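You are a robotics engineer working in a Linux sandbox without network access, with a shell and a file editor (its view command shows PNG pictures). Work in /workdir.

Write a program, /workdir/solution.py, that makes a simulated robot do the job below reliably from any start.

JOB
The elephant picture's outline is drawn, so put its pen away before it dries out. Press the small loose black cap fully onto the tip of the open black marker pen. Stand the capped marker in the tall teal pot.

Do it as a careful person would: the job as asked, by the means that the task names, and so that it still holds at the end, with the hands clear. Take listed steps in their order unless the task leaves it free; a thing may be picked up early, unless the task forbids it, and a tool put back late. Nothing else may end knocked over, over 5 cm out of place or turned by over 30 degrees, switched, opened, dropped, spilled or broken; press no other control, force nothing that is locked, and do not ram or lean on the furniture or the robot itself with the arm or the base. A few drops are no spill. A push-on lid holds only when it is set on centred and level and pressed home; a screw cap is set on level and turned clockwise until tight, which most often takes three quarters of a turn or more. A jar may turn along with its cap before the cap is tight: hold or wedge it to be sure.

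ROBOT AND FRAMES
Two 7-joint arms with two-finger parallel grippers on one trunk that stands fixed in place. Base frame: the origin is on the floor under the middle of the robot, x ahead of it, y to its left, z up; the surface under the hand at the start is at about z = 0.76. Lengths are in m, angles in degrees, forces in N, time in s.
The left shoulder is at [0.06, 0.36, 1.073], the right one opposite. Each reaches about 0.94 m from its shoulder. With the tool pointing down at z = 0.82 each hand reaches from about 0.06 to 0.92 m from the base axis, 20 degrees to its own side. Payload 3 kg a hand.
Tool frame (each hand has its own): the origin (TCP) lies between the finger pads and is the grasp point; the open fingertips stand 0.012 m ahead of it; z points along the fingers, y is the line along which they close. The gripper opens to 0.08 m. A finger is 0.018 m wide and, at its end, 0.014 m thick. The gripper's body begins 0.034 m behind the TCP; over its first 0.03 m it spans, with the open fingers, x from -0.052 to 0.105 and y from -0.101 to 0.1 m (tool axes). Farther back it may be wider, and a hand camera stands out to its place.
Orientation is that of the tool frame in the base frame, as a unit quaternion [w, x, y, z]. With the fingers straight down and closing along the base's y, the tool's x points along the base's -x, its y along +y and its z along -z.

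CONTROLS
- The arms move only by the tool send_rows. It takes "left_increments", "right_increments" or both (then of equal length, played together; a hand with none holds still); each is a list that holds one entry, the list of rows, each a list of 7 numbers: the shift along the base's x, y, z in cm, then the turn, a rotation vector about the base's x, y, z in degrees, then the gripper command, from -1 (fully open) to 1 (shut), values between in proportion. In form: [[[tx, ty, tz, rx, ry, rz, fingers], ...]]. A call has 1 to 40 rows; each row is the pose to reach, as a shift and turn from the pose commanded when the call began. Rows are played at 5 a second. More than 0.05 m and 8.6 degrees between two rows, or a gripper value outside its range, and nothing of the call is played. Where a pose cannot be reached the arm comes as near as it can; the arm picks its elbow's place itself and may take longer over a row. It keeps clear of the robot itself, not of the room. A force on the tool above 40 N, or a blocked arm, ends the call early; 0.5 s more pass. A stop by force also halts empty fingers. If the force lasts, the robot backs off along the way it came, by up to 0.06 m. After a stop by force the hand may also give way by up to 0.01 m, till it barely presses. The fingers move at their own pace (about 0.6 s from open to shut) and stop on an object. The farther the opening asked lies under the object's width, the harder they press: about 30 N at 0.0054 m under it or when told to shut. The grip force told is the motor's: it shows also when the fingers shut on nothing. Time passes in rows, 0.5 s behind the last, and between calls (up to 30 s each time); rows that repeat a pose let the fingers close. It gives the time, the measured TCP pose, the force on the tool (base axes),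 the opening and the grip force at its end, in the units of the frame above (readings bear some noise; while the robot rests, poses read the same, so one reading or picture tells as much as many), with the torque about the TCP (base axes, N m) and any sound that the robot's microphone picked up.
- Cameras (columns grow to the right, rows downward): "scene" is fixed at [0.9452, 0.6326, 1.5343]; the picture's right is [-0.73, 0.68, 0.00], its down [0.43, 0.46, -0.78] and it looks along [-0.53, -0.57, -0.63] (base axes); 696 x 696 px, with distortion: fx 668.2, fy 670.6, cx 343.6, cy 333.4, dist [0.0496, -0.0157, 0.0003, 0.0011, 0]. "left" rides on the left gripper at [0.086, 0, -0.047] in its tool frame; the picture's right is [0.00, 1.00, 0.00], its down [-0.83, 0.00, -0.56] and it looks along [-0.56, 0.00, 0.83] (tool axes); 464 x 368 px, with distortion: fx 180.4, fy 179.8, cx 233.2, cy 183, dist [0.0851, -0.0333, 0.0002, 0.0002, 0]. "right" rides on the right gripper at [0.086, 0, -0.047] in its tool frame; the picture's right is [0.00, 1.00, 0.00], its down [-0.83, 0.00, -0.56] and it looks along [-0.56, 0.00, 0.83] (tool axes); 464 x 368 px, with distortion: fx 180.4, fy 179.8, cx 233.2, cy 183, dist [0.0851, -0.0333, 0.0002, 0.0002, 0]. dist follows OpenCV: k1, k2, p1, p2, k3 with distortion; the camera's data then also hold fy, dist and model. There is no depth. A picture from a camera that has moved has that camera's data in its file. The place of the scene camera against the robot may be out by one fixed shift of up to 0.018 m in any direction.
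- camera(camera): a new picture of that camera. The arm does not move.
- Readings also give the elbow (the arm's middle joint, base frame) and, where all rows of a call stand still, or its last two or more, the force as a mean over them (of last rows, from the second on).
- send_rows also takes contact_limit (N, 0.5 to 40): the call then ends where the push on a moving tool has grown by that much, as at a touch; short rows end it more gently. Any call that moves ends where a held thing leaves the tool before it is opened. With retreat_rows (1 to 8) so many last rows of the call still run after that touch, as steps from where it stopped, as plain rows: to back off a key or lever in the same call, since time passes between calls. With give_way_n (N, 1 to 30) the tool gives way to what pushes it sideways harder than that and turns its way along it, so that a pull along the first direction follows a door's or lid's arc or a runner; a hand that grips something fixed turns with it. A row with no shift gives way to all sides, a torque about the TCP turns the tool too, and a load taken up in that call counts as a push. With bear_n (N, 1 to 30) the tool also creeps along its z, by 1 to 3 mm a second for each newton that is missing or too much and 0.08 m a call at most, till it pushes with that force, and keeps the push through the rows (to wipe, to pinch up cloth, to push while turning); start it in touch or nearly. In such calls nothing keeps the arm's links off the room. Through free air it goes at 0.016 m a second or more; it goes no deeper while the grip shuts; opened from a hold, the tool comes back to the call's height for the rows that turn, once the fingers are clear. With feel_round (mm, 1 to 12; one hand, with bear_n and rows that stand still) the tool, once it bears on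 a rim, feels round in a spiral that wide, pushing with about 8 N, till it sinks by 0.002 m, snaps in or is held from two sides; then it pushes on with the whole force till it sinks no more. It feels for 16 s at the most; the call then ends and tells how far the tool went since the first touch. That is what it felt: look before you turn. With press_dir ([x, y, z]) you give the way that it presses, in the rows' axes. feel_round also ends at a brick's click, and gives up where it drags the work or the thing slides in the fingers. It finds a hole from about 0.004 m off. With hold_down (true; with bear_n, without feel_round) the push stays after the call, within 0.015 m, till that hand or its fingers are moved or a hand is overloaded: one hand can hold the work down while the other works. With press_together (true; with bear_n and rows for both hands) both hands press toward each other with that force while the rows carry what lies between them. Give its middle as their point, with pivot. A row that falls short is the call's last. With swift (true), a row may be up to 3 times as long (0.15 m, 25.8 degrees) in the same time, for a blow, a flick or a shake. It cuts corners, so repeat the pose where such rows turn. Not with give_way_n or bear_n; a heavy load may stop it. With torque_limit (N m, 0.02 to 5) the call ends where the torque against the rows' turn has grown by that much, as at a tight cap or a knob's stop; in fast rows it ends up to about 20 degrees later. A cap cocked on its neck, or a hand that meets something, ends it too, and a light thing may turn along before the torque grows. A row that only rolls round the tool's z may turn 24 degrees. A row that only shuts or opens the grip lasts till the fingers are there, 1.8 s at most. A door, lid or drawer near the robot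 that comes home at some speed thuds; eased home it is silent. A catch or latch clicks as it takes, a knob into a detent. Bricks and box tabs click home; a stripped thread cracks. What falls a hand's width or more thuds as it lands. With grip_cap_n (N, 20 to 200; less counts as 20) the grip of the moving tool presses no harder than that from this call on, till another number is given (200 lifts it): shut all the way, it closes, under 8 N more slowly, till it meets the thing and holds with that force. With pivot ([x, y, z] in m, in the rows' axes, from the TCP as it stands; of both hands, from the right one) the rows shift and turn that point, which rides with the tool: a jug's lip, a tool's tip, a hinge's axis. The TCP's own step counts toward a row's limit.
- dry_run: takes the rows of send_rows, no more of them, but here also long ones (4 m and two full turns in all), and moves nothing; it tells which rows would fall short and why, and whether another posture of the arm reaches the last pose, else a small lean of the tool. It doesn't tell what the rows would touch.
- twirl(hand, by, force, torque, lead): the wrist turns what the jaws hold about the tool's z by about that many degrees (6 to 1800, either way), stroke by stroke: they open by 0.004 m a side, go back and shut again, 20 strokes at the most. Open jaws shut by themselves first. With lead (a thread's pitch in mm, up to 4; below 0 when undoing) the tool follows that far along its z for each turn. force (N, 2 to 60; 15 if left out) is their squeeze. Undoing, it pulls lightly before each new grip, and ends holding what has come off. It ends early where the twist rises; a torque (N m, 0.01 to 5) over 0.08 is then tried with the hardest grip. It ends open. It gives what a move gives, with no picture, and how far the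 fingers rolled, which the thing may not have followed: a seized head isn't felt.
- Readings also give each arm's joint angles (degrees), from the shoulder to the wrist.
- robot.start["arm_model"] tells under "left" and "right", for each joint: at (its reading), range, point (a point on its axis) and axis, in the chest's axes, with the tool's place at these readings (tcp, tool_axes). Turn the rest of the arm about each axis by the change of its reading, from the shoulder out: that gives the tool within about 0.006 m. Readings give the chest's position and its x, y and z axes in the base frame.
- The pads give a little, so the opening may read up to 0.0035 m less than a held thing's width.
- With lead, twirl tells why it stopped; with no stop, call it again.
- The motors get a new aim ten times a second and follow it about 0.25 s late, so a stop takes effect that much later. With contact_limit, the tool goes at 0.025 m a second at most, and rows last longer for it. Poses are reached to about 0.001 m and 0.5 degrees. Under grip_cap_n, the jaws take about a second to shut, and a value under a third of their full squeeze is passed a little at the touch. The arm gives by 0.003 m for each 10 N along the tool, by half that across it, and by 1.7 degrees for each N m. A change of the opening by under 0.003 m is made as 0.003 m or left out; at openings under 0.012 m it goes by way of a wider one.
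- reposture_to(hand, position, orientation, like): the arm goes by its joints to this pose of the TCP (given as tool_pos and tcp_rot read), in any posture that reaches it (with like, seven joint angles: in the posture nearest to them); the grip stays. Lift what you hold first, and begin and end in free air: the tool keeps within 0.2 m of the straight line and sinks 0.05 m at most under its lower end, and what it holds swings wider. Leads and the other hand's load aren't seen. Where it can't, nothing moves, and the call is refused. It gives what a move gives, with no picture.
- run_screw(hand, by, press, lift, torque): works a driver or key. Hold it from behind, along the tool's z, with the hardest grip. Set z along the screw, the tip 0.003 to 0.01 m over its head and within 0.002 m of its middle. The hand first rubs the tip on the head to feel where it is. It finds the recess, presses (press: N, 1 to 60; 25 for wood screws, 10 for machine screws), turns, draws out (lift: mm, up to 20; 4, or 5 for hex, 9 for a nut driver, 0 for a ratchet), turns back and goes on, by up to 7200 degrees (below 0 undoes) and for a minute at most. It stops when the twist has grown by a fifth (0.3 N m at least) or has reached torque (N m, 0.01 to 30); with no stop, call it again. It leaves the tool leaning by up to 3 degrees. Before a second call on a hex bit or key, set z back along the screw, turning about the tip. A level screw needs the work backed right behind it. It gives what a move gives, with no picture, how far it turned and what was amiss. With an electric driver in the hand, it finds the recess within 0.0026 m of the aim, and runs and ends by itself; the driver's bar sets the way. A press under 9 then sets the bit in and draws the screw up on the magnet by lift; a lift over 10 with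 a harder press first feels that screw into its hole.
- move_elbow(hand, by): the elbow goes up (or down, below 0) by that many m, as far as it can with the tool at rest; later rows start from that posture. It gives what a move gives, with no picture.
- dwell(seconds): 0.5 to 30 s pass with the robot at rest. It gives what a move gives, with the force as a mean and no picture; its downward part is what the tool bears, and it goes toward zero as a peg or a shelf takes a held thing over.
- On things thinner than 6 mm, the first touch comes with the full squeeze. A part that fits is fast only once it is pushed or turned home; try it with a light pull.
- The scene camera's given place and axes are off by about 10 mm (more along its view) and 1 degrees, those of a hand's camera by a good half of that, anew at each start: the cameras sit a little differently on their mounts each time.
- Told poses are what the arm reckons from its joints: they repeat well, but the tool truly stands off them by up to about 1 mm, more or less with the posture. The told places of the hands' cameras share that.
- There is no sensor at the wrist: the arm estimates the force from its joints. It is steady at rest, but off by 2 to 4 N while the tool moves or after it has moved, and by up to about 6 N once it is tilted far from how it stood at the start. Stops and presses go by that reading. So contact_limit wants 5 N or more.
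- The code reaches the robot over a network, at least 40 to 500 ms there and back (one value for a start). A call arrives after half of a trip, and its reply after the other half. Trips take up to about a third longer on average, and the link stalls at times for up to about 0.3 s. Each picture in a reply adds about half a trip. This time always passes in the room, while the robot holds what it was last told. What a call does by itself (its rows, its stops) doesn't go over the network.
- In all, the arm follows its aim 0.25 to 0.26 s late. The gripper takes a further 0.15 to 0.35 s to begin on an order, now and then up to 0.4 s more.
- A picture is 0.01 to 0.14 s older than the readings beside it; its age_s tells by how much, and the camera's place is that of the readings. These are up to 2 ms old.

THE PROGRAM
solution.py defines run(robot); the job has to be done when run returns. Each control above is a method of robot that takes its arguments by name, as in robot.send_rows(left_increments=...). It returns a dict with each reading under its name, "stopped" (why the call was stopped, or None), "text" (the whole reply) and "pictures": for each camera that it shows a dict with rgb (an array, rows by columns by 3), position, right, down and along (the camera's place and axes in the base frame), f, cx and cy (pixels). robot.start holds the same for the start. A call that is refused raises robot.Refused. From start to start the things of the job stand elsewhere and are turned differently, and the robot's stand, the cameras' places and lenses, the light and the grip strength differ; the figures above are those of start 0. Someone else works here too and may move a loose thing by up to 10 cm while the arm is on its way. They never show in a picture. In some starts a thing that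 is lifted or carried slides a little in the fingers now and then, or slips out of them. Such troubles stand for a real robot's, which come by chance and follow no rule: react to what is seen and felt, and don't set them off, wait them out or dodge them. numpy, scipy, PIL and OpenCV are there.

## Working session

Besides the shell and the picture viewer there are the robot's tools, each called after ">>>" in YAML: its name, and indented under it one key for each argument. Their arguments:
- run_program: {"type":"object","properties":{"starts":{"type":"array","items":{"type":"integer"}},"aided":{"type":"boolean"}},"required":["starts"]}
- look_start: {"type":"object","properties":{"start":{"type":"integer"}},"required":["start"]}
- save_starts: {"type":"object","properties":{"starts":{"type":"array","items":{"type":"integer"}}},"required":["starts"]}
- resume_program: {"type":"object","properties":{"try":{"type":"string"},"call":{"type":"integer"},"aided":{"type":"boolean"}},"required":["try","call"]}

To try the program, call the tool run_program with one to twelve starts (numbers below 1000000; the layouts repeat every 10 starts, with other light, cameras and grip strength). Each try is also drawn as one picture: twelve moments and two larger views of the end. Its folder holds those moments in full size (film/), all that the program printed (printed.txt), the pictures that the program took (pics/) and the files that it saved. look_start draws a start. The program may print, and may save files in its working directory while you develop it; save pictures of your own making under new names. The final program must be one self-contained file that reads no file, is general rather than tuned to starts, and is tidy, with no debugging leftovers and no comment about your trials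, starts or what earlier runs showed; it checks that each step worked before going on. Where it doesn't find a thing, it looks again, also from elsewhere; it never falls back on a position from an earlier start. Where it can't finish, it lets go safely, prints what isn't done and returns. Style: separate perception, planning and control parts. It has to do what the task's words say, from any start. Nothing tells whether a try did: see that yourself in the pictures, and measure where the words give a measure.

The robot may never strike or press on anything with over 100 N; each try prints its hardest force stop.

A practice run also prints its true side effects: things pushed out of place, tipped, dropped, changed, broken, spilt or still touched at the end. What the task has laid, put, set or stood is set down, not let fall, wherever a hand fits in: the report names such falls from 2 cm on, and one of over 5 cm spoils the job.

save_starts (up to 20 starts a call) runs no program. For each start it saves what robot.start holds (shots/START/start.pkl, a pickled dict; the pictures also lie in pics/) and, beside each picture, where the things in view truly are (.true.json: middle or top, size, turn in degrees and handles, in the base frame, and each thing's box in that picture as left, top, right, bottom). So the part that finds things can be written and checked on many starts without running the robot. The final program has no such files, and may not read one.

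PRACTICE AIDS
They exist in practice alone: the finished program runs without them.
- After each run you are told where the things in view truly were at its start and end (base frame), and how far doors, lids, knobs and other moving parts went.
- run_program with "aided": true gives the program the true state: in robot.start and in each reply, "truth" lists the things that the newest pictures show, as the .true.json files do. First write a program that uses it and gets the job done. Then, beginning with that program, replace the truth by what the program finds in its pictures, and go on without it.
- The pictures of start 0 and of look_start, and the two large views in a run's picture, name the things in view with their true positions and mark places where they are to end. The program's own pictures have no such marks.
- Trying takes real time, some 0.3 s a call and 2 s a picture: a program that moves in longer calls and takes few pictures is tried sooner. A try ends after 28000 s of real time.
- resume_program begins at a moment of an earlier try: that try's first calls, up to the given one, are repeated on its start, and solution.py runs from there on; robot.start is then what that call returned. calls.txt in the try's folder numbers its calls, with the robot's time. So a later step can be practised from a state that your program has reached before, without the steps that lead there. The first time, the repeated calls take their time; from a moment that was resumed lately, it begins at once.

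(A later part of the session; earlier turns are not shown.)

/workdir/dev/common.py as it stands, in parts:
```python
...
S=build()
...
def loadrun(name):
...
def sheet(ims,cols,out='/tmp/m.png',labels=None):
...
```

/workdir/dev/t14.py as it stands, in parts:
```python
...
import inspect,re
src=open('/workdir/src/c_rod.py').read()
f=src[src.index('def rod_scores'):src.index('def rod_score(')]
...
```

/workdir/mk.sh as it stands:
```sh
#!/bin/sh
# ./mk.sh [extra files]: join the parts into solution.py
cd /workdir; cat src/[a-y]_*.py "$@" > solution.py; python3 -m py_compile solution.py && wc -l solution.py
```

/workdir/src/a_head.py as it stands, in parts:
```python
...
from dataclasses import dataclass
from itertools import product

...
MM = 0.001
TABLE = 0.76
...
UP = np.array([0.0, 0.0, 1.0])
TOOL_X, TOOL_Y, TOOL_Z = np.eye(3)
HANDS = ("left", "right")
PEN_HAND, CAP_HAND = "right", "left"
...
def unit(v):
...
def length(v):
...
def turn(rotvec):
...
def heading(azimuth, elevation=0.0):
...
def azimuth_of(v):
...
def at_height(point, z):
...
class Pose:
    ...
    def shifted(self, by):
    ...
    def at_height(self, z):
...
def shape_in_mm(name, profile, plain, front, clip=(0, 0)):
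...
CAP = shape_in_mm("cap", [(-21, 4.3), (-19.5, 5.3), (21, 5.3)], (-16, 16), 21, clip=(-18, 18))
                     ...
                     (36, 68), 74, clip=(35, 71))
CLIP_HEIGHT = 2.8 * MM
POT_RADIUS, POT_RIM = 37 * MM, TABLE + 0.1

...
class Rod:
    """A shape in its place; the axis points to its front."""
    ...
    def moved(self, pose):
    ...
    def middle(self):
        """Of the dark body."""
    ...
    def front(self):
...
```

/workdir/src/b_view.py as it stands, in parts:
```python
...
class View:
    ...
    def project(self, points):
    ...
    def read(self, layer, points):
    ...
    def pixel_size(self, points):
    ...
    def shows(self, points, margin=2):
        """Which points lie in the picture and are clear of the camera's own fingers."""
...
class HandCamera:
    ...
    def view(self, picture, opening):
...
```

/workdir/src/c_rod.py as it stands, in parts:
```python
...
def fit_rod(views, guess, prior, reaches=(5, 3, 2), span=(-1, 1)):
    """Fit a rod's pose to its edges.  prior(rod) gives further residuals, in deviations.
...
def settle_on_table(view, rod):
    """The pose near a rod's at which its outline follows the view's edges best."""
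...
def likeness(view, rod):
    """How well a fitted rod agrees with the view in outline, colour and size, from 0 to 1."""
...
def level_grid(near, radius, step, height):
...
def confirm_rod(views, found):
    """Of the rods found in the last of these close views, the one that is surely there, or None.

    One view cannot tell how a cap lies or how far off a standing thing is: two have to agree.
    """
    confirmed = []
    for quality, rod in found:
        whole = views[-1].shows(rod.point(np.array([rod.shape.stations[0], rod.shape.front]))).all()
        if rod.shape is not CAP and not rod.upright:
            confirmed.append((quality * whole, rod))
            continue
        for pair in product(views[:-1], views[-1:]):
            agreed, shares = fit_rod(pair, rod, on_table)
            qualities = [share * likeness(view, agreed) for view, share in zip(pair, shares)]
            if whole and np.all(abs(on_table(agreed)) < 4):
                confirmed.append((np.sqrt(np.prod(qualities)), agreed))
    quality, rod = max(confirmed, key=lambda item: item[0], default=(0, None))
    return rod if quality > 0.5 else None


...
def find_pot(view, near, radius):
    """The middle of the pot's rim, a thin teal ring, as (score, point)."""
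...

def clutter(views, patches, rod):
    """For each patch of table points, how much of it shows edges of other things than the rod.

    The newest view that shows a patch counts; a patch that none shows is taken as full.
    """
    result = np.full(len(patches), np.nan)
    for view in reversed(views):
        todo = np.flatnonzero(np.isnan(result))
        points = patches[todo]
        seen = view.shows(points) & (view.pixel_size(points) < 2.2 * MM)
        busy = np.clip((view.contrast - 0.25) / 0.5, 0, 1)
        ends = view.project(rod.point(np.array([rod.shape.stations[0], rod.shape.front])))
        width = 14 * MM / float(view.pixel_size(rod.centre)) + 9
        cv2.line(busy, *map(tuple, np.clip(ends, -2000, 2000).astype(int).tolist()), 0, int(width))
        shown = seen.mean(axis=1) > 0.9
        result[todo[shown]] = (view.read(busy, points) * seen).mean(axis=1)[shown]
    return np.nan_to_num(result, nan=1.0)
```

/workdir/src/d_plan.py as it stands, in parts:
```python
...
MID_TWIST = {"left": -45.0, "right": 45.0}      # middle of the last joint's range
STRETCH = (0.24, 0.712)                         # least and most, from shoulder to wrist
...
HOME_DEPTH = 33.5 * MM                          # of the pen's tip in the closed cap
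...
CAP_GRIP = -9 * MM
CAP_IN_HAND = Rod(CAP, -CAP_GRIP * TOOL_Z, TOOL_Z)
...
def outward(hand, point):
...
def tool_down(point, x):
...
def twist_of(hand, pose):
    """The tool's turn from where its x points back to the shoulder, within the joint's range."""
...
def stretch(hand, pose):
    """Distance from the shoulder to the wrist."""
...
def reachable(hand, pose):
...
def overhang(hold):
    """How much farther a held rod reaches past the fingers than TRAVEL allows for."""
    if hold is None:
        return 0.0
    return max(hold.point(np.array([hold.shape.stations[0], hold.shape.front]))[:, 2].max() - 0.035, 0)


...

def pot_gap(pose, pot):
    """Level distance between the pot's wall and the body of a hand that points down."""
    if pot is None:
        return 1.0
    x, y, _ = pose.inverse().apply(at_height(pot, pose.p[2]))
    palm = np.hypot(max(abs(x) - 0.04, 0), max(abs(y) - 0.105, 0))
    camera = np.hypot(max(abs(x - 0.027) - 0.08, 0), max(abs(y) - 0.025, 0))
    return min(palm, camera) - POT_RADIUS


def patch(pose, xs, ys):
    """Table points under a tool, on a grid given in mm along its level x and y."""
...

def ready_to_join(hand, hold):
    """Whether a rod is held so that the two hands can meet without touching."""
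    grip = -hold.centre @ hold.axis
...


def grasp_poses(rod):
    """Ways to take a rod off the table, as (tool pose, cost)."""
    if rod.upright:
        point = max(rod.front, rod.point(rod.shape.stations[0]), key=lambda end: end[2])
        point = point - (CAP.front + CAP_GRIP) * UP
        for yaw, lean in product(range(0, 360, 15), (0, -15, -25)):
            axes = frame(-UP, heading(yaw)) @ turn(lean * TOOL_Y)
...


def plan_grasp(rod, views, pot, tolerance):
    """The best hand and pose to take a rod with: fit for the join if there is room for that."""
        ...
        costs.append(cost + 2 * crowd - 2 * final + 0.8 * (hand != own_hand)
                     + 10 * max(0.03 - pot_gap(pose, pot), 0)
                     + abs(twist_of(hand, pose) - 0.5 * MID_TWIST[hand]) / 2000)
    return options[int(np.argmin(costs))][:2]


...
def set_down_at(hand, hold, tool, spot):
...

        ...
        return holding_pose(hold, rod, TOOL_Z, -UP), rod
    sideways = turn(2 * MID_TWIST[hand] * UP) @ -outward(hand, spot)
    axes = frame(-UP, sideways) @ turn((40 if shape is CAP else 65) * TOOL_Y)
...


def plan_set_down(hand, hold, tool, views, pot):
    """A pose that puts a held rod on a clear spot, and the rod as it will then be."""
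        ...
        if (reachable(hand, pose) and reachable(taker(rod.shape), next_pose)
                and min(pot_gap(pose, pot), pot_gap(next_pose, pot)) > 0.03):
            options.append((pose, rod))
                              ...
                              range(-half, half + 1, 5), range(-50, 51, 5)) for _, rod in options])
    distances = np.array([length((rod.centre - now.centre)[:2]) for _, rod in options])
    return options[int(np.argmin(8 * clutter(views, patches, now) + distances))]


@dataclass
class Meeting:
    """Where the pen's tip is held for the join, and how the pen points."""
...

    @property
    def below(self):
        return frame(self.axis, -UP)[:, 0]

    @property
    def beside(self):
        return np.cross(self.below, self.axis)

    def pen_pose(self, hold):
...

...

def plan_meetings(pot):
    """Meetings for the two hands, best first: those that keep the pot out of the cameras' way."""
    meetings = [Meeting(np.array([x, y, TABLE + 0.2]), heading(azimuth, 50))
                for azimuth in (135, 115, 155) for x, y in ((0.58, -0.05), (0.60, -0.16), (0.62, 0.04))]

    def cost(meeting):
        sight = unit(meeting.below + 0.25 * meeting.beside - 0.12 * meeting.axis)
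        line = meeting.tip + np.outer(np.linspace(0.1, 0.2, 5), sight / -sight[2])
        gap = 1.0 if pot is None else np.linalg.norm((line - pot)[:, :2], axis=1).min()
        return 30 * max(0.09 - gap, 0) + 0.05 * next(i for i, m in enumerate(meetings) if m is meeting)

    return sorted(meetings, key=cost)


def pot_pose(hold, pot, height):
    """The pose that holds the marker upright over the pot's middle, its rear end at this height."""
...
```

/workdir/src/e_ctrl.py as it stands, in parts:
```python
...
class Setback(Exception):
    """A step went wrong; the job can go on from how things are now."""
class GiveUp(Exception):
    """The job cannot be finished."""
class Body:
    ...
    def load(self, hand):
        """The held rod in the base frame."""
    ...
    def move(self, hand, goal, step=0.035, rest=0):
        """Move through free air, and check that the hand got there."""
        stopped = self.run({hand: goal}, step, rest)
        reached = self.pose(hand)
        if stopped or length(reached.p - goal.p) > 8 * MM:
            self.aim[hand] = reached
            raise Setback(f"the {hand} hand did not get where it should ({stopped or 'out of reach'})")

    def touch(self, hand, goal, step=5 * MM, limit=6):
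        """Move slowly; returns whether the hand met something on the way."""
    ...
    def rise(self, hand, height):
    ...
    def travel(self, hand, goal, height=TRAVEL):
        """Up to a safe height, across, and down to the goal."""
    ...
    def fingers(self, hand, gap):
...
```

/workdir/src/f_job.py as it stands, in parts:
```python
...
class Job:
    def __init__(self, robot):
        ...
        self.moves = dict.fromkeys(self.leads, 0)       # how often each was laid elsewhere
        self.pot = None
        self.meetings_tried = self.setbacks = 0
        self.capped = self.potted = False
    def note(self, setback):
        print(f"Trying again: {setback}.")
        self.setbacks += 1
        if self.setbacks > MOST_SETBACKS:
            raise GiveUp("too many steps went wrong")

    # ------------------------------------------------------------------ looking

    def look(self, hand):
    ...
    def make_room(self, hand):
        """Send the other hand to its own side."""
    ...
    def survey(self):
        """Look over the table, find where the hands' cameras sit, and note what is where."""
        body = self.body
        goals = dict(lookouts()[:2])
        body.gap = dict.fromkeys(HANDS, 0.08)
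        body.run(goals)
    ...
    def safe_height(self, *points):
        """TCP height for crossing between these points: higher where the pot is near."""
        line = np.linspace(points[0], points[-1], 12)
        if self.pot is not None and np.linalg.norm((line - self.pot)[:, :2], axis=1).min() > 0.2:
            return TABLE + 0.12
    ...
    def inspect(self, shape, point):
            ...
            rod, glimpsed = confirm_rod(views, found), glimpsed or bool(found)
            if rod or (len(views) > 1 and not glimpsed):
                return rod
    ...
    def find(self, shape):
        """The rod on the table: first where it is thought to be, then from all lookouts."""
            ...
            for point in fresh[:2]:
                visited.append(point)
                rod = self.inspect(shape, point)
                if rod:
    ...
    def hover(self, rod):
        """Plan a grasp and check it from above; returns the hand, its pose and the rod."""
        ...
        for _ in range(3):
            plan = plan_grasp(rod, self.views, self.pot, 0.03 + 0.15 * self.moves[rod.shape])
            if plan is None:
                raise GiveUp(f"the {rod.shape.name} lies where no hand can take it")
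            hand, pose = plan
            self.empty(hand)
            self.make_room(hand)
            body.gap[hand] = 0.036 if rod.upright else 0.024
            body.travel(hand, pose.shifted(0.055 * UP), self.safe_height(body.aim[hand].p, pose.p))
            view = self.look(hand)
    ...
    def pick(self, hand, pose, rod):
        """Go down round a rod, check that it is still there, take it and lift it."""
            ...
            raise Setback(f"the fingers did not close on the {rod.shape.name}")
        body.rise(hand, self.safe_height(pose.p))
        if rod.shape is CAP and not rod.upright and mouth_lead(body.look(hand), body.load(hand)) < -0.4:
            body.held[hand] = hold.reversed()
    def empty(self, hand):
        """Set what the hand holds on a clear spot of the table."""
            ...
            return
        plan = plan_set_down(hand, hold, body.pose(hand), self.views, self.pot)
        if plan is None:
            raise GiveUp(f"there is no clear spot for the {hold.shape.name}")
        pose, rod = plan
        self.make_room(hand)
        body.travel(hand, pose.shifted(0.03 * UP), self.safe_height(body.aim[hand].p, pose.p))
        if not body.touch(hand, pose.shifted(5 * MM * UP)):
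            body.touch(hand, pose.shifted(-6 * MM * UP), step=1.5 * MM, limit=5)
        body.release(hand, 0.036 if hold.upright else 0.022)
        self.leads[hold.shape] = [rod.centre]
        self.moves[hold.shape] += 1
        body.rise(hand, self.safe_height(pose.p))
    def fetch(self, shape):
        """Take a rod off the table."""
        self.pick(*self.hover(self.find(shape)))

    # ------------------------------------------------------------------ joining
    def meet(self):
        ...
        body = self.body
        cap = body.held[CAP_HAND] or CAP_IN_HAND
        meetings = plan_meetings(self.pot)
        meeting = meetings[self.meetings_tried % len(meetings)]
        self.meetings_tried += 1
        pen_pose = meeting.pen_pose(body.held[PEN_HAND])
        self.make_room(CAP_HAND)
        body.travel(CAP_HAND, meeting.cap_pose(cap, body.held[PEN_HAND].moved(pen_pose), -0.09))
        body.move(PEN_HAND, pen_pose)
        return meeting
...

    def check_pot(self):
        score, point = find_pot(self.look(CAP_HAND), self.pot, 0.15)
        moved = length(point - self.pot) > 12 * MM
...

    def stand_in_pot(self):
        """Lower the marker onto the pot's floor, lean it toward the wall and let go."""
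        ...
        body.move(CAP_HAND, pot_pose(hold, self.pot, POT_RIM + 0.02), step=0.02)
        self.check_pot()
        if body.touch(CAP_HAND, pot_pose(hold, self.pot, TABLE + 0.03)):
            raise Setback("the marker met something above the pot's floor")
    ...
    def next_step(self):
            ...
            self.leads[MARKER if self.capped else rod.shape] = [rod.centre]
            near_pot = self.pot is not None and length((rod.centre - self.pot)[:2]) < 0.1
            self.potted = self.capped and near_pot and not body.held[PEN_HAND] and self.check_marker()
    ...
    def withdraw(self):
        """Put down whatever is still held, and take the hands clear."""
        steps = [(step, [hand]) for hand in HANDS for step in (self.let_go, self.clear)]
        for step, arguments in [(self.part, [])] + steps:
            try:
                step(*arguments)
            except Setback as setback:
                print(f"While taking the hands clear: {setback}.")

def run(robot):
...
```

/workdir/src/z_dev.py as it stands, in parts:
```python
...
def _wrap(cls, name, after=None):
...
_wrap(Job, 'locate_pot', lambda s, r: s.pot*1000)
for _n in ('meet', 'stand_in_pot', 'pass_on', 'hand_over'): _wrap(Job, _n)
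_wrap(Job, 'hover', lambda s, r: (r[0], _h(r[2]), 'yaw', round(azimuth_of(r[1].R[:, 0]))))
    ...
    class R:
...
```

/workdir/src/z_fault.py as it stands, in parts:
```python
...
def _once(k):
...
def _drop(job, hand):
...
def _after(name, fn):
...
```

```bash
cd /workdir && grep -h "out of reach," runs/012_start908007/dev.txt runs/011_*/dev.txt runs/009*/dev.txt | cut -c1-400; grep -n "out of reach" -B1 -A1 runs/012_start908007/calls.txt | cut -c1-400 | head; grep -h "push\|< press" runs/012_start90[679]*/dev.txt | tr '\n' ';'; cd dev; python3 - <<'EOF'
from common import *
L=loadrun('012_start906005')
T=S.Rod(S.MARKER,np.array([0.516,0.149,0.826]),S.UP)
for i in (25,26,27,28,29,30):
    v=L[i]['view']; r=S.settle_on_table(v,T); r,(sh,)=S.fit_rod([v],r,S.on_table,(3,2)); print(i,sh,S.likeness(v,r),r.centre*1000)
sheet([L[i]['pic']['rgb'] for i in (25,26,27,28,29,30)],3,labels=[25,26,27,28,29,30])
EOF
```

```text
   call 162.6 ['left'] dict_keys(['bear_n', 'feel_round', 'press_dir']) stopped in row 10 (left hand): it sank and bears again, or is held from two sides; the com ['left hand out of reach, approached as far as the arm can: row 10 (row 10: joint 2 at its end (1 is at the shou'] [array([ 608.4, -157.8,  955.6])]
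   call 170.3 ['left'] dict_keys([])  ['left hand out of reach, approached as far as the arm can: row 1 (row 1: the arm is stretched; short by 0.003 m'] [array([ 607.8, -158.8,  952.4])]
   push 4.3 -2.0;   push 5.9 -4.8;   push 8.9 -7.5;   push 10.4 -8.6;[106.0] < press None depth 33.0 F 10.4 -8.6 grip 38.3 37.8;   push 1.7 -0.9;   push 5.6 -3.8;   push 8.6 -6.1;   push 10.7 -8.1;   push 12.9 -10.1;   push 14.5 -11.2;[145.2] < press None depth 33.1 F 14.5 -11.2 grip 23.2 23.2;[98.6] < press None depth 33.6 F -0.1 -3.2 grip 34.2 34.5;25 0.9545454545454546 0.7647261024741272 [510.26 146.85 828.08]
26 0.6363636363636364 0.2865441580043095 [518.44 149.87 825.61]
27 0.8376623376623377 0.5121901425295088 [518.55 148.86 824.45]
28 0.37012987012987014 0.2136039883211538 [513.94 151.76 825.8 ]
29 0.8246753246753247 0.7209117384862891 [516.23 147.83 824.83]
30 0.5974025974025974 0.29859583518027755 [517.99 149.25 825.89]
```

View /tmp/m.png

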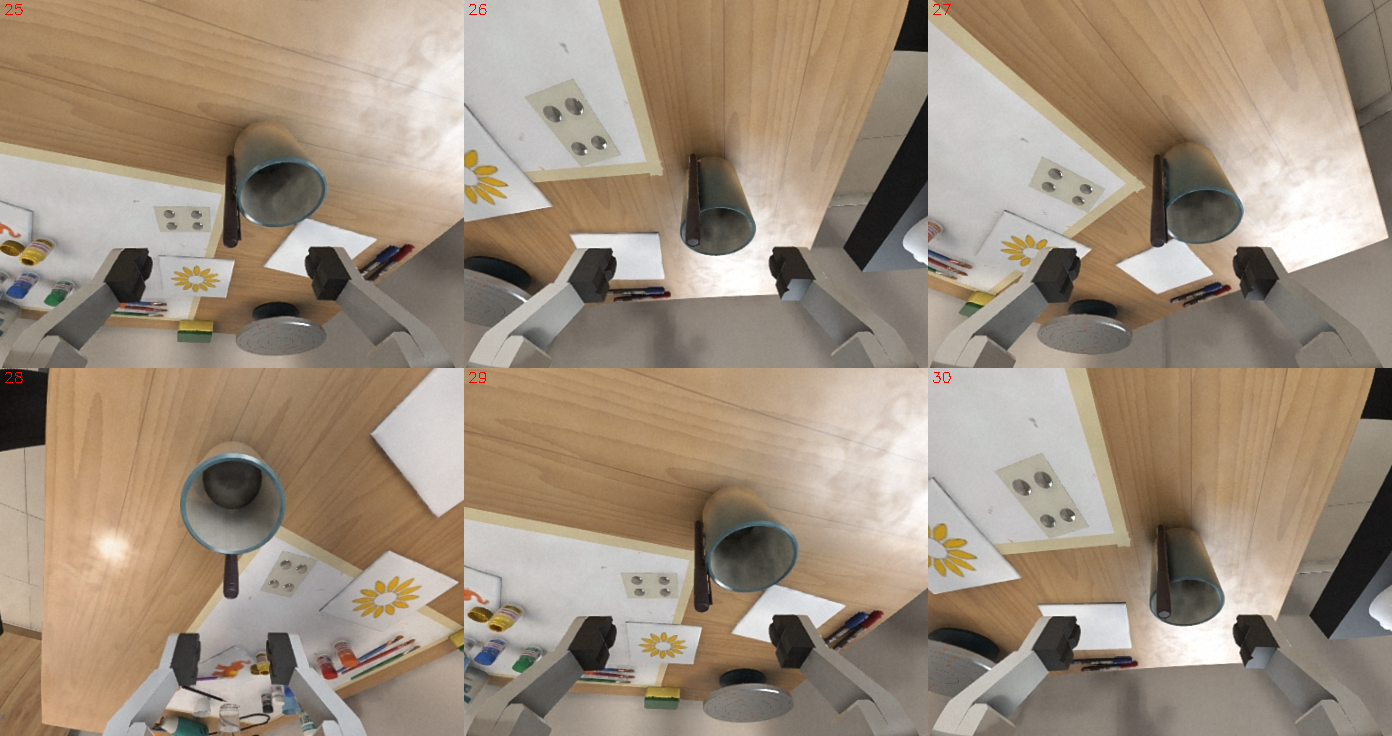

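```bash
cd /workdir && python3 - <<'EOF'
def edit(p, *pairs):
    s=open(p).read()
    for a,b in pairs:
        assert s.count(a)==1, (p,a,s.count(a))
        s=s.replace(a,b)
    open(p,'w').write(s)
edit('src/d_plan.py',
("turn(2 * MID_TWIST[hand] * UP) @ -outward(hand, spot)","turn(-2 * MID_TWIST[hand] * UP) @ -outward(hand, spot)"),
("def ready_to_join(hand, hold):",'''def failures_near(hand, pose, failed):
    """How often the hand has had no luck at about this pose."""
    return sum(hand == who and length((pose.p - old.p)[:2]) < 0.05
               and np.trace(pose.R.T @ old.R) > 2.85 for who, old in failed)


def ready_to_join(hand, hold):'''),
("def plan_grasp(rod, views, pot, tolerance):","def plan_grasp(rod, views, pot, failed, tolerance):"),
("""                     + 10 * max(0.03 - pot_gap(pose, pot), 0)
""","""                     + 10 * max(0.03 - pot_gap(pose, pot), 0)
                     + 0.7 * failures_near(hand, pose, failed) ** 2
"""),
("def plan_set_down(hand, hold, tool, views, pot):","def plan_set_down(hand, hold, tool, views, pot, failed):"),
("""    distances = np.array([length((rod.centre - now.centre)[:2]) for _, rod in options])
    return options[int(np.argmin(8 * clutter(views, patches, now) + distances))]""",
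"""    costs = [length((rod.centre - now.centre)[:2]) + 0.5 * failures_near(hand, pose, failed)
             for pose, rod in options]
    return options[int(np.argmin(8 * clutter(views, patches, now) + costs))]"""),
('''def plan_meetings(pot):
    """Meetings for the two hands, best first: those that keep the pot out of the cameras' way."""
''','''def plan_meetings(pen, cap, pot):
    """Meetings for these holds, best first: within easy reach, the pot out of the cameras' way."""
'''),
("""    def cost(meeting):
        sight""","""    def cost(rank):
        meeting = meetings[rank]
        cap_pose = meeting.cap_pose(cap, pen.moved(meeting.pen_pose(pen)), HOME_DEPTH)
        strain = max(stretch(CAP_HAND, cap_pose) - STRETCH[1] + 0.04, 0)
        sight"""),
("""        return 30 * max(0.09 - gap, 0) + 0.05 * next(i for i, m in enumerate(meetings) if m is meeting)

    return sorted(meetings, key=cost)""","""        return 30 * (max(0.09 - gap, 0) + strain) + 0.05 * rank

    return [meetings[rank] for rank in sorted(range(len(meetings)), key=cost)]"""))
edit('src/e_ctrl.py',
("""        stopped = self.run({hand: goal}, step, rest)
        reached = self.pose(hand)
        if stopped or length(reached.p - goal.p) > 8 * MM:
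            self.aim[hand] = reached
""","""        stopped = self.run({hand: goal}, step, rest)
        if not stopped and length(self.pose(hand).p - goal.p) > 5 * MM:
            stopped = self.run({hand: goal}, step, rest=3)
        if stopped or length(self.pose(hand).p - goal.p) > 8 * MM:
            self.aim[hand] = self.pose(hand)
"""))
edit('src/f_job.py',
("""        self.pot = None
        self.meetings_tried""","""        self.failed = []                                # hands and poses that led to a setback
        self.attempt = None                             # the hand and pose being tried
        self.pot = None
        self.meetings_tried"""),
("""        self.setbacks += 1
""","""        self.setbacks += 1
        if self.attempt:
            self.failed.append(self.attempt)
            self.attempt = None
"""),
("""            plan = plan_grasp(rod, self.views, self.pot, 0.03 + 0.15 * self.moves[rod.shape])
""","""            tolerance = 0.03 + 0.15 * self.moves[rod.shape]
            plan = plan_grasp(rod, self.views, self.pot, self.failed, tolerance)
"""),
("""            self.empty(hand)
            self.make_room(hand)
""","""            self.empty(hand)
            self.make_room(hand)
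            self.attempt = plan
"""),
("""        body.rise(hand, self.safe_height(pose.p))
        if rod.shape is CAP""","""        self.attempt = None
        body.rise(hand, self.safe_height(pose.p))
        if rod.shape is CAP"""),
("self.views, self.pot)\n        if plan is None:\n            raise GiveUp(f\"there is no","self.views, self.pot, self.failed)\n        if plan is None:\n            raise GiveUp(f\"there is no"),
("""        pose, rod = plan
        self.make_room(hand)
""","""        pose, rod = plan
        self.make_room(hand)
        self.attempt = hand, pose
"""),
("""        self.leads[hold.shape] = [rod.centre]
""","""        self.attempt = None
        self.leads[hold.shape] = [rod.centre]
"""),
("""        cap = body.held[CAP_HAND] or CAP_IN_HAND
        meetings = plan_meetings(self.pot)
""","""        pen, cap = body.held[PEN_HAND], body.held[CAP_HAND] or CAP_IN_HAND
        meetings = plan_meetings(pen, cap, self.pot)
"""),
("""        pen_pose = meeting.pen_pose(body.held[PEN_HAND])
        self.make_room(CAP_HAND)
        body.travel(CAP_HAND, meeting.cap_pose(cap, body.held[PEN_HAND].moved(pen_pose), -0.09))
""","""        pen_pose = meeting.pen_pose(pen)
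        self.make_room(CAP_HAND)
        body.travel(CAP_HAND, meeting.cap_pose(cap, pen.moved(pen_pose), -0.09))
"""))
EOF
cd dev; python3 - <<'EOF'
from common import *
pen=S.Rod(S.PEN,np.array([0.022,0,0.009]),S.TOOL_X); capT=S.Rod(S.CAP,np.array([0.009,0,0.009]),S.TOOL_X)
for cap in (S.CAP_IN_HAND,capT):
    for m in S.plan_meetings(pen,cap,None):
        p=m.cap_pose(cap,pen.moved(m.pen_pose(pen)),0.033); print(m.tip,round(S.azimuth_of(m.axis)),round(S.stretch('left',p),3),p.R[:,2],round(S.stretch('right',m.pen_pose(pen)),3))
for s in range(10):
    import json
    pot=[t for f in glob.glob(f'/workdir/shots/{s}/**/*.true.json',recursive=True) for t in (lambda d:d if isinstance(d,list) else d.get('things'))(json.load(open(f))) if t['name']=='brush pot'][0]['centre']
    print(s,pot[:2],[[(m.tip[:2].tolist(),round(S.azimuth_of(m.axis))) for m in S.plan_meetings(pen,cap,np.array(pot))[:2]] for cap in (S.CAP_IN_HAND,capT)])
EOF
```

```text
[ 0.58 -0.05  0.96] 135 0.463 [ 0.45 -0.45 -0.77] 0.615
[ 0.6  -0.16  0.96] 135 0.549 [ 0.45 -0.45 -0.77] 0.625
[0.62 0.04 0.96] 135 0.448 [ 0.45 -0.45 -0.77] 0.676
[ 0.58 -0.05  0.96] 115 0.473 [ 0.27 -0.58 -0.77] 0.538
[ 0.6  -0.16  0.96] 115 0.556 [ 0.27 -0.58 -0.77] 0.552
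[0.62 0.04 0.96] 115 0.464 [ 0.27 -0.58 -0.77] 0.597
[ 0.58 -0.05  0.96] 155 0.464 [ 0.58 -0.27 -0.77] 0.683
[ 0.6  -0.16  0.96] 155 0.555 [ 0.58 -0.27 -0.77] 0.684
[0.62 0.04 0.96] 155 0.445 [ 0.58 -0.27 -0.77] 0.747
[ 0.58 -0.05  0.96] 135 0.653 [-0.71 -0.71 -0.  ] 0.615
[0.62 0.04 0.96] 135 0.671 [-0.71 -0.71 -0.  ] 0.676
[ 0.58 -0.05  0.96] 155 0.573 [-0.42 -0.91  0.  ] 0.683
[ 0.6  -0.16  0.96] 155 0.633 [-0.42 -0.91  0.  ] 0.684
[0.62 0.04 0.96] 155 0.591 [-0.42 -0.91  0.  ] 0.747
[ 0.6  -0.16  0.96] 135 0.712 [-0.71 -0.71 -0.  ] 0.625
[ 0.58 -0.05  0.96] 115 0.731 [-0.91 -0.42  0.  ] 0.538
[0.62 0.04 0.96] 115 0.745 [-0.91 -0.42  0.  ] 0.597
[ 0.6  -0.16  0.96] 115 0.792 [-0.91 -0.42  0.  ] 0.552
0 [0.413, 0.37] [[([0.58, -0.05], 135), ([0.6, -0.16], 135)], [([0.58, -0.05], 135), ([0.62, 0.04], 135)]]
1 [0.516, 0.341] [[([0.58, -0.05], 135), ([0.6, -0.16], 135)], [([0.58, -0.05], 135), ([0.62, 0.04], 135)]]
2 [0.527, 0.212] [[([0.6, -0.16], 135), ([0.58, -0.05], 135)], [([0.58, -0.05], 135), ([0.58, -0.05], 155)]]
3 [0.514, 0.216] [[([0.6, -0.16], 135), ([0.58, -0.05], 135)], [([0.58, -0.05], 135), ([0.58, -0.05], 155)]]
4 [0.318, 0.023] [[([0.58, -0.05], 135), ([0.6, -0.16], 135)], [([0.58, -0.05], 135), ([0.62, 0.04], 135)]]
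5 [0.495, 0.188] [[([0.6, -0.16], 135), ([0.6, -0.16], 115)], [([0.58, -0.05], 155), ([0.6, -0.16], 155)]]
6 [0.423, 0.087] [[([0.6, -0.16], 135), ([0.62, 0.04], 135)], [([0.62, 0.04], 135), ([0.58, -0.05], 135)]]
7 [0.458, 0.314] [[([0.58, -0.05], 135), ([0.6, -0.16], 135)], [([0.58, -0.05], 135), ([0.62, 0.04], 135)]]
8 [0.406, 0.256] [[([0.58, -0.05], 135), ([0.6, -0.16], 135)], [([0.58, -0.05], 135), ([0.62, 0.04], 135)]]
9 [0.497, 0.032] [[([0.62, 0.04], 135), ([0.62, 0.04], 115)], [([0.62, 0.04], 135), ([0.62, 0.04], 155)]]
```

```bash
cd /workdir && python3 - <<'EOF'
s=open('src/d_plan.py').read()
old=s[s.index('def plan_meetings'):s.index('def pot_pose')]
new='''def plan_meetings(pen, cap, pot):
    """Meetings for these holds, best first: within easy reach, the pot neither below nor in view."""
    spots = ((0.58, -0.05), (0.60, -0.16), (0.62, 0.04), (0.66, -0.07), (0.54, -0.24))
    meetings = [Meeting(np.array([x, y, TABLE + 0.2]), heading(azimuth, 50))
                for azimuth in (135, 115, 155) for x, y in spots]

    def cost(rank):
        meeting = meetings[rank]
        pen_pose = meeting.pen_pose(pen)
        cap_pose = meeting.cap_pose(cap, pen.moved(pen_pose), HOME_DEPTH)
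        strain = max(stretch(PEN_HAND, pen_pose), stretch(CAP_HAND, cap_pose)) - STRETCH[1]
        sight = unit(meeting.below + 0.25 * meeting.beside - 0.12 * meeting.axis)
        background = meeting.tip + np.outer(np.linspace(0.1, 0.2, 5), sight / -sight[2])
        approach = meeting.tip + np.outer(np.linspace(0, 0.12, 5), meeting.axis)
        return (0.03 * rank + 30 * max(strain + 0.04, 0)
                + 30 * max(0.09 - distance_to_pot(background, pot), 0)
                + 5 * max(0.17 - distance_to_pot(approach, pot), 0))

    return [meetings[rank] for rank in sorted(range(len(meetings)), key=cost)]


'''
s=s.replace(old,new)
s=s.replace('def pot_gap(pose, pot):','''def distance_to_pot(points, pot):
    """Least level distance of any of the points from the pot's middle."""
    return 1.0 if pot is None else np.linalg.norm((points - pot)[..., :2], axis=-1).min()


def pot_gap(pose, pot):''')
open('src/d_plan.py','w').write(s)
s=open('src/f_job.py').read()
s=s.replace("if self.pot is not None and np.linalg.norm((line - self.pot)[:, :2], axis=1).min() > 0.2:","if self.pot is not None and distance_to_pot(line, self.pot) > 0.2:")
s=s.replace("near_pot = self.pot is not None and length((rod.centre - self.pot)[:2]) < 0.1","near_pot = distance_to_pot(rod.centre, self.pot) < 0.1")
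open('src/f_job.py','w').write(s)
EOF
cd dev; python3 - <<'EOF'
from common import *
pen=S.Rod(S.PEN,np.array([0.022,0,0.009]),S.TOOL_X); capT=S.Rod(S.CAP,np.array([0.009,0,0.009]),S.TOOL_X)
import json
for s in range(10):
    pot=[t for f in glob.glob(f'/workdir/shots/{s}/**/*.true.json',recursive=True) for t in (lambda d:d if isinstance(d,list) else d.get('things'))(json.load(open(f))) if t['name']=='brush pot'][0]['centre']
    print(s,pot[:2],[[(*m.tip[:2].tolist(),round(S.azimuth_of(m.axis))) for m in S.plan_meetings(pen,cap,np.array(pot))[:3]] for cap in (S.CAP_IN_HAND,capT)])
EOF
cd ..; ./mk.sh src/z_dev.py src/z_fault.py
```

```text
0 [0.413, 0.37] [[(0.58, -0.05, 135), (0.6, -0.16, 135), (0.54, -0.24, 135)], [(0.58, -0.05, 135), (0.62, 0.04, 135), (0.54, -0.24, 155)]]
1 [0.516, 0.341] [[(0.58, -0.05, 135), (0.6, -0.16, 135), (0.54, -0.24, 135)], [(0.58, -0.05, 135), (0.62, 0.04, 135), (0.54, -0.24, 155)]]
2 [0.527, 0.212] [[(0.6, -0.16, 135), (0.58, -0.05, 135), (0.54, -0.24, 135)], [(0.58, -0.05, 135), (0.54, -0.24, 155), (0.58, -0.05, 155)]]
3 [0.514, 0.216] [[(0.6, -0.16, 135), (0.58, -0.05, 135), (0.54, -0.24, 135)], [(0.58, -0.05, 135), (0.54, -0.24, 155), (0.58, -0.05, 155)]]
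4 [0.318, 0.023] [[(0.58, -0.05, 135), (0.6, -0.16, 135), (0.54, -0.24, 135)], [(0.58, -0.05, 135), (0.62, 0.04, 135), (0.54, -0.24, 155)]]
5 [0.495, 0.188] [[(0.6, -0.16, 135), (0.54, -0.24, 135), (0.6, -0.16, 115)], [(0.54, -0.24, 155), (0.58, -0.05, 155), (0.6, -0.16, 155)]]
6 [0.423, 0.087] [[(0.6, -0.16, 135), (0.54, -0.24, 135), (0.6, -0.16, 115)], [(0.62, 0.04, 135), (0.58, -0.05, 135), (0.54, -0.24, 155)]]
7 [0.458, 0.314] [[(0.58, -0.05, 135), (0.6, -0.16, 135), (0.54, -0.24, 135)], [(0.58, -0.05, 135), (0.62, 0.04, 135), (0.54, -0.24, 155)]]
8 [0.406, 0.256] [[(0.58, -0.05, 135), (0.6, -0.16, 135), (0.54, -0.24, 135)], [(0.58, -0.05, 135), (0.62, 0.04, 135), (0.54, -0.24, 155)]]
9 [0.497, 0.032] [[(0.54, -0.24, 135), (0.66, -0.07, 115), (0.54, -0.24, 155)], [(0.54, -0.24, 155), (0.62, 0.04, 135), (0.54, -0.24, 135)]]
1765 solution.py
```

>>> run_program:
  starts: [910009,902019]
  aided: true

```text
start 910009: the program ran to its end; ended at 219 s after 137 calls; force stops 0; side effects: none; picture: runs/013_start910009/film.png
truly, at the start (base frame, m): marker pen middle [0.793, -0.179, 0.765], turned 75.0 degrees; brush pot middle [0.497, 0.032, 0.81], turned -135.0 degrees; stick-on mirror middle [0.682, 0.019, 0.762], turned -90.0 degrees; stick-on mirror middle [0.709, 0.024, 0.762], turned -90.0 degrees; backing card middle [0.7, 0.0, 0.76], turned -78.0 degrees; stick-on mirror middle [0.691, -0.024, 0.762], turned -90.0 degrees; flat paintbrush middle [0.718, -0.403, 0.767], turned 45.0 degrees; tape roll middle [0.68, -0.487, 0.763], turned 96.0 degrees; stick-on mirror middle [0.718, -0.019, 0.762], turned -90.0 degrees; marker cap middle [0.62, -0.139, 0.781], turned -90.0 degrees; blank board middle [0.73, 0.26, 0.762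], turned -97.0 degrees; eraser middle [0.67, -0.6, 0.766], turned -65.0 degrees; elephant picture middle [0.781, -0.321, 0.762], turned -107.0 degrees; pencil middle [0.784, -0.492, 0.763], turned -14.0 degrees
truly, at the end (base frame, m): marker pen middle [0.501, 0.013, 0.83], turned 91.0 degrees; brush pot middle [0.497, 0.032, 0.81], turned -135.0 degrees; marker cap middle [0.682, 0.41, 0.766], turned 92.0 degrees; tape roll middle [0.68, -0.487, 0.763], turned 96.0 degrees; marker cap middle [0.692, 0.384, 0.766], turned 85.0 degrees; flat paintbrush middle [0.718, -0.403, 0.767], turned 45.0 degrees; red marker pen middle [0.735, 0.412, 0.766], turned 92.0 degrees; eraser middle [0.67, -0.6, 0.766], turned -65.0 degrees; blue marker pen middle [0.745, 0.38, 0.766], turned 85.0 degrees; pencil middle [0.784, -0.492, 0.763], turned -14.0 degrees; blank board middle [0.73, 0.26, 0.762], turned -97.0 degrees; elephant picture middle [0.781, -0.321, 0.762], turned -107.0 degrees; mixing cup middle [0.8, -0.545, 0.776], turned -90.0 degrees; paint jar lid middle [0.822, -0.277, 0.77], turned -90.0 degrees; paint jar middle [0.808, -0.227, 0.779], turned -118.0 degrees; marker cap middle [0.502, 0.0, 0.882], turned -55.0 degrees
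Done: the capped marker stands in the teal pot.

start 902019: the program ran to its end; ended at 149 s after 85 calls; force stops 0; side effects: none; picture: runs/013_start902019/film.png
truly, at the start (base frame, m): marker pen middle [0.793, -0.179, 0.765], turned 75.0 degrees; brush pot middle [0.497, 0.032, 0.81], turned -135.0 degrees; marker cap middle [0.62, -0.139, 0.781], turned -90.0 degrees; stick-on mirror middle [0.682, 0.019, 0.762], turned -90.0 degrees; blank board middle [0.73, 0.26, 0.762], turned -97.0 degrees; stick-on mirror middle [0.709, 0.024, 0.762], turned -90.0 degrees; flat paintbrush middle [0.718, -0.403, 0.767], turned 45.0 degrees; backing card middle [0.7, 0.0, 0.76], turned -78.0 degrees; stick-on mirror middle [0.691, -0.024, 0.762], turned -90.0 degrees; stick-on mirror middle [0.718, -0.019, 0.762], turned -90.0 degrees; tape roll middle [0.68, -0.487, 0.763], turned 96.0 degrees
truly, at the end (base frame, m): marker pen middle [0.52, -0.34, 0.765], turned 93.0 degrees; brush pot middle [0.497, 0.032, 0.81], turned -135.0 degrees; marker cap middle [0.682, 0.41, 0.766], turned 92.0 degrees; marker cap middle [0.692, 0.384, 0.766], turned 85.0 degrees; tape roll middle [0.68, -0.487, 0.763], turned 96.0 degrees; flat paintbrush middle [0.718, -0.403, 0.767], turned 45.0 degrees; red marker pen middle [0.735, 0.412, 0.766], turned 92.0 degrees; eraser middle [0.67, -0.6, 0.766], turned -65.0 degrees; blue marker pen middle [0.745, 0.38, 0.766], turned 85.0 degrees; blank board middle [0.73, 0.26, 0.762], turned -97.0 degrees; pencil middle [0.784, -0.492, 0.763], turned -14.0 degrees; elephant picture middle [0.781, -0.321, 0.762], turned -107.0 degrees; mixing cup middle [0.8, -0.545, 0.776], turned -90.0 degrees; paint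 jar lid middle [0.822, -0.277, 0.77], turned -90.0 degrees; paint jar middle [0.808, -0.227, 0.779], turned -118.0 degrees; marker cap middle [0.481, -0.067, 0.766], turned -124.0 degrees
Trying again: the cap slipped out of the fingers.
Not done: the marker is not capped or put away, because the cap lies where no hand can take it.
```

```bash
cd /workdir && python3 - <<'EOF'
def edit(p, *pairs):
    s=open(p).read()
    for a,b in pairs:
        assert s.count(a)==1, (p,a,s.count(a))
        s=s.replace(a,b)
    open(p,'w').write(s)
edit('src/a_head.py',("CLIP_HEIGHT = 2.8 * MM\n","POT = shape_in_mm(\"pot\", [(-100, 38), (0, 38)], (0, 0), 0)\nCLIP_HEIGHT = 2.8 * MM\n"),
("""    @property
    def middle(self):""","""    @property
    def ends(self):
        return self.point(np.array([self.shape.stations[0], self.shape.front]))

    @property
    def middle(self):"""))
edit('src/c_rod.py',
("def clutter(views, patches, rod):","def clutter(views, patches, *rods):"),
("of other things than the rod.","of other things than the rods."),
("""        ends = view.project(rod.point(np.array([rod.shape.stations[0], rod.shape.front])))
        width = 14 * MM / float(view.pixel_size(rod.centre)) + 9
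        cv2.line(busy, *map(tuple, np.clip(ends, -2000, 2000).astype(int).tolist()), 0, int(width))
""","""        for rod in rods:
            ends = np.clip(view.project(rod.ends), -2000, 2000).astype(int).tolist()
            width = (2 * max(rod.shape.radii) + 4 * MM) / view.pixel_size(rod.centre) + 9
            cv2.line(busy, *map(tuple, ends), 0, int(width))
"""),
("views[-1].shows(rod.point(np.array([rod.shape.stations[0], rod.shape.front]))).all()","views[-1].shows(rod.ends).all()"))
edit('src/d_plan.py',
("hold.point(np.array([hold.shape.stations[0], hold.shape.front]))[:, 2].max()","hold.ends[:, 2].max()"),
("""        point = max(rod.front, rod.point(rod.shape.stations[0]), key=lambda end: end[2])
        point = point - (CAP.front + CAP_GRIP) * UP
""","""        point = max(rod.ends, key=lambda end: end[2]) - (CAP.front + CAP_GRIP) * UP
"""),
('''def plan_grasp(rod, views, pot, failed, tolerance):
    """The best hand and pose to take a rod with: fit for the join if there is room for that."""
    if rod.front[2] > POT_RIM:
        pot = None
    options = [(hand, pose, cost) for pose, cost in grasp_poses(rod) for hand in HANDS
               if reachable(hand, pose) and pot_gap(pose, pot) > 8 * MM]
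''','''def grasp_options(rod, pot):
    """The ways to take a rod that are within reach and clear of the pot, as (hand, pose, cost)."""
    options = []
    for (pose, cost), hand in product(grasp_poses(rod), HANDS):
        gap = 1.0 if pose.p[2] > POT_RIM + 0.02 else pot_gap(pose, pot)
        if reachable(hand, pose) and gap > 8 * MM:
            options.append((hand, pose, cost + 10 * max(0.03 - gap, 0)))
    return options


def plan_grasp(rod, views, pot, failed, tolerance):
    """The best hand and pose to take a rod with: fit for the join if there is room for that."""
    options = grasp_options(rod, pot)
'''),
("""                     + 10 * max(0.03 - pot_gap(pose, pot), 0)
""",""),
("def plan_set_down(hand, hold, tool, views, pot, failed):","def plan_set_down(hand, hold, tool, views, pots, failed):"),
("min(pot_gap(pose, pot), pot_gap(next_pose, pot)) > 0.03):","all(pot_gap(*pair) > 0.03 for pair in product((pose, next_pose), pots))):"),
("@dataclass\nclass Meeting:",'''def plan_pot_place(pot, rod, views):
    """A clear place for the pot that leaves room for a hand round a rod that lies beside it."""
    along_rod = np.linspace(*rod.ends, 8)
    least = min(distance_to_pot(along_rod, pot), 0.06)
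    places = [place for place in level_grid(pot, 0.2, 0.02, POT_RIM).reshape(-1, 3)
              if min(pot[0] - MM, 0.42) < place[0] < 0.7 and abs(place[1]) < max(abs(pot[1]), 0.36)
              and distance_to_pot(rod.centre, place) > 0.17
              and distance_to_pot(along_rod, np.linspace(pot, place, 8)[1:, None]) > least]
    if not places:
        return None
    grid = range(-40, 41, 5)
    patches = np.array([np.concatenate([patch(tool_down(point, TOOL_X), grid, grid)
                                        for point in (place, (pot + place) / 2)]) for place in places])
    crowding = clutter(views, patches, rod, Rod(POT, pot, UP))
    return places[int(np.argmin(4 * crowding + np.linalg.norm(places - pot, axis=1)))]


def plan_pot_grip(pot, goal):
    """The hand and the pose that pinch the pot's wall and can carry it to the goal."""
    options = []
    for hand, yaw, side in product(HANDS, range(0, 360, 30), (-1, 1)):
        pose = tool_down(pot - 8 * MM * UP, heading(yaw))
        pose = pose.shifted(side * (POT_RADIUS - MM) * pose.R[:, 1])
        if reachable(hand, pose) and reachable(hand, pose.shifted(goal - pot)):
            options.append((stretch(hand, pose) + abs(twist_of(hand, pose)) / 200, hand, pose))
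    return min(options, key=lambda option: option[0])[1:] if options else None


@dataclass
class Meeting:'''))
edit('src/f_job.py',
("""        self.pot = None
        self.meetings_tried""","""        self.pot = None                                 # the middle of its rim
        self.pot_home = None                            # where it belongs, while it is moved aside
        self.meetings_tried"""),
("            if rod or (len(views) > 1 and not glimpsed):","            may_be_hidden = distance_to_pot(point, self.pot) < 0.15\n            if rod or (len(views) > 1 and not glimpsed and not may_be_hidden):"),
("""                visited.append(point)
""","""                visited += [point] if lookout else []
"""),
("        plan = plan_set_down(hand, hold, body.pose(hand), self.views, self.pot, self.failed)","        pots = (self.pot, self.pot_home)\n        plan = plan_set_down(hand, hold, body.pose(hand), self.views, pots, self.failed)"),
('''        """Take a rod off the table."""
        self.pick(*self.hover(self.find(shape)))
''','''        """Take a rod off the table; if the pot is in the hand's way, move that aside first."""
        rod = self.find(shape)
        if not grasp_options(rod, self.pot) and grasp_options(rod, None):
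            place = plan_pot_place(self.pot, rod, self.views)
            if place is None:
                raise GiveUp(f"the {shape.name} lies too close to the pot")
            self.pot_home = self.pot
            self.carry_pot(place)
            rod = self.find(shape)
        self.pick(*self.hover(rod))
'''),
("""    def check_pot(self):
        score, point = find_pot(self.look(CAP_HAND), self.pot, 0.15)""","""    def check_pot(self, hand):
        score, point = find_pot(self.look(hand), self.pot, 0.15)"""),
("""        self.check_pot()
        if body.touch""","""        self.check_pot(CAP_HAND)
        if body.touch"""),
("""        self.check_pot()
        if not body.touch""","""        self.check_pot(CAP_HAND)
        if not body.touch"""),
("    def stand_in_pot(self):",'''    def carry_pot(self, goal):
        """Take the empty pot by its wall and carry it, just off the table, to a place."""
        body, start = self.body, self.pot
        plan = plan_pot_grip(start, goal)
        if plan is None:
            raise GiveUp("no hand can move the pot")
        hand, pose = plan
        self.empty(hand)
        self.make_room(hand)
        body.gap[hand] = 0.036
        body.travel(hand, pose.shifted(0.08 * UP))
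        self.check_pot(hand)
        pose = pose.shifted(self.pot - start)
        body.move(hand, pose.shifted(0.035 * UP))
        if body.touch(hand, pose):
            raise Setback("the fingers met the pot's rim")
        there = pose.shifted(goal - self.pot)
        try:
            body.fingers(hand, 0)
            body.move(hand, pose.shifted(8 * MM * UP), step=4 * MM)
            body.touch(hand, there.shifted(8 * MM * UP), limit=8)
            body.touch(hand, body.aim[hand].at_height(pose.p[2]), step=2 * MM)
        finally:
            self.pot = self.pot + at_height(body.pose(hand).p - pose.p, 0)
            body.fingers(hand, 0.036)
            body.rise(hand, pose.p[2] + 0.08)
        self.check_pot(hand)

    def put_pot_back(self):
        if self.pot_home is not None and length(self.pot - self.pot_home) > 15 * MM:
            self.carry_pot(self.pot_home)
            if length(self.pot - self.pot_home) > 15 * MM:
                raise Setback("the pot is not back in its place")
        self.pot_home = None

    def stand_in_pot(self):'''),
("""        body = self.body
        if self.capped and body.held[CAP_HAND] and""","""        body = self.body
        self.put_pot_back()
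        if self.capped and body.held[CAP_HAND] and"""),
("""        steps = [(step, [hand]) for hand in HANDS for step in (self.let_go, self.clear)]
        for step, arguments in [(self.part, [])] + steps:
            try:
                step(*arguments)
            except Setback as setback:
                print(f"While taking the hands clear: {setback}.")""","""        steps = [self.part, self.put_pot_back]
        steps += [partial(step, hand) for hand in HANDS for step in (self.let_go, self.clear)]
        for step in steps:
            try:
                step()
            except (Setback, GiveUp) as trouble:
                print(f"While taking the hands clear: {trouble}.")"""))
edit('src/a_head.py',("from itertools import product","from functools import partial\nfrom itertools import product"))
edit('src/z_dev.py',("for _n in ('meet',","_wrap(Job, 'carry_pot', lambda s, r: s.pot*1000)\nfor _n in ('meet',"))
EOF
cat >> src/z_fault.py <<'EOF'
if _F in (11, 12):
    # put the cap (11) or the marker (12) down beside the pot, from the side that the hand fits
    def _f(j, r):
        b = j.body
        if not (b.held['left'] and _once('beside pot')): return
        _rng = np.random.default_rng(_START); d = heading(_rng.uniform(-150, 30))
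        pose = tool_down(at_height(j.pot + d * (0.058 if _F == 11 else 0.075), 0.895 if _F == 11 else 0.92), -outward('left', j.pot))
        j.make_room('left'); b.travel('left', Pose(pose.p, turn(18 * np.cross(UP, d) + 10 * d) @ pose.R)); _drop(j, 'left')
    _after('pick' if _F == 11 else 'measure_marker', _f)
EOF
./mk.sh src/z_dev.py src/z_fault.py
```

```text
1863 solution.py
```

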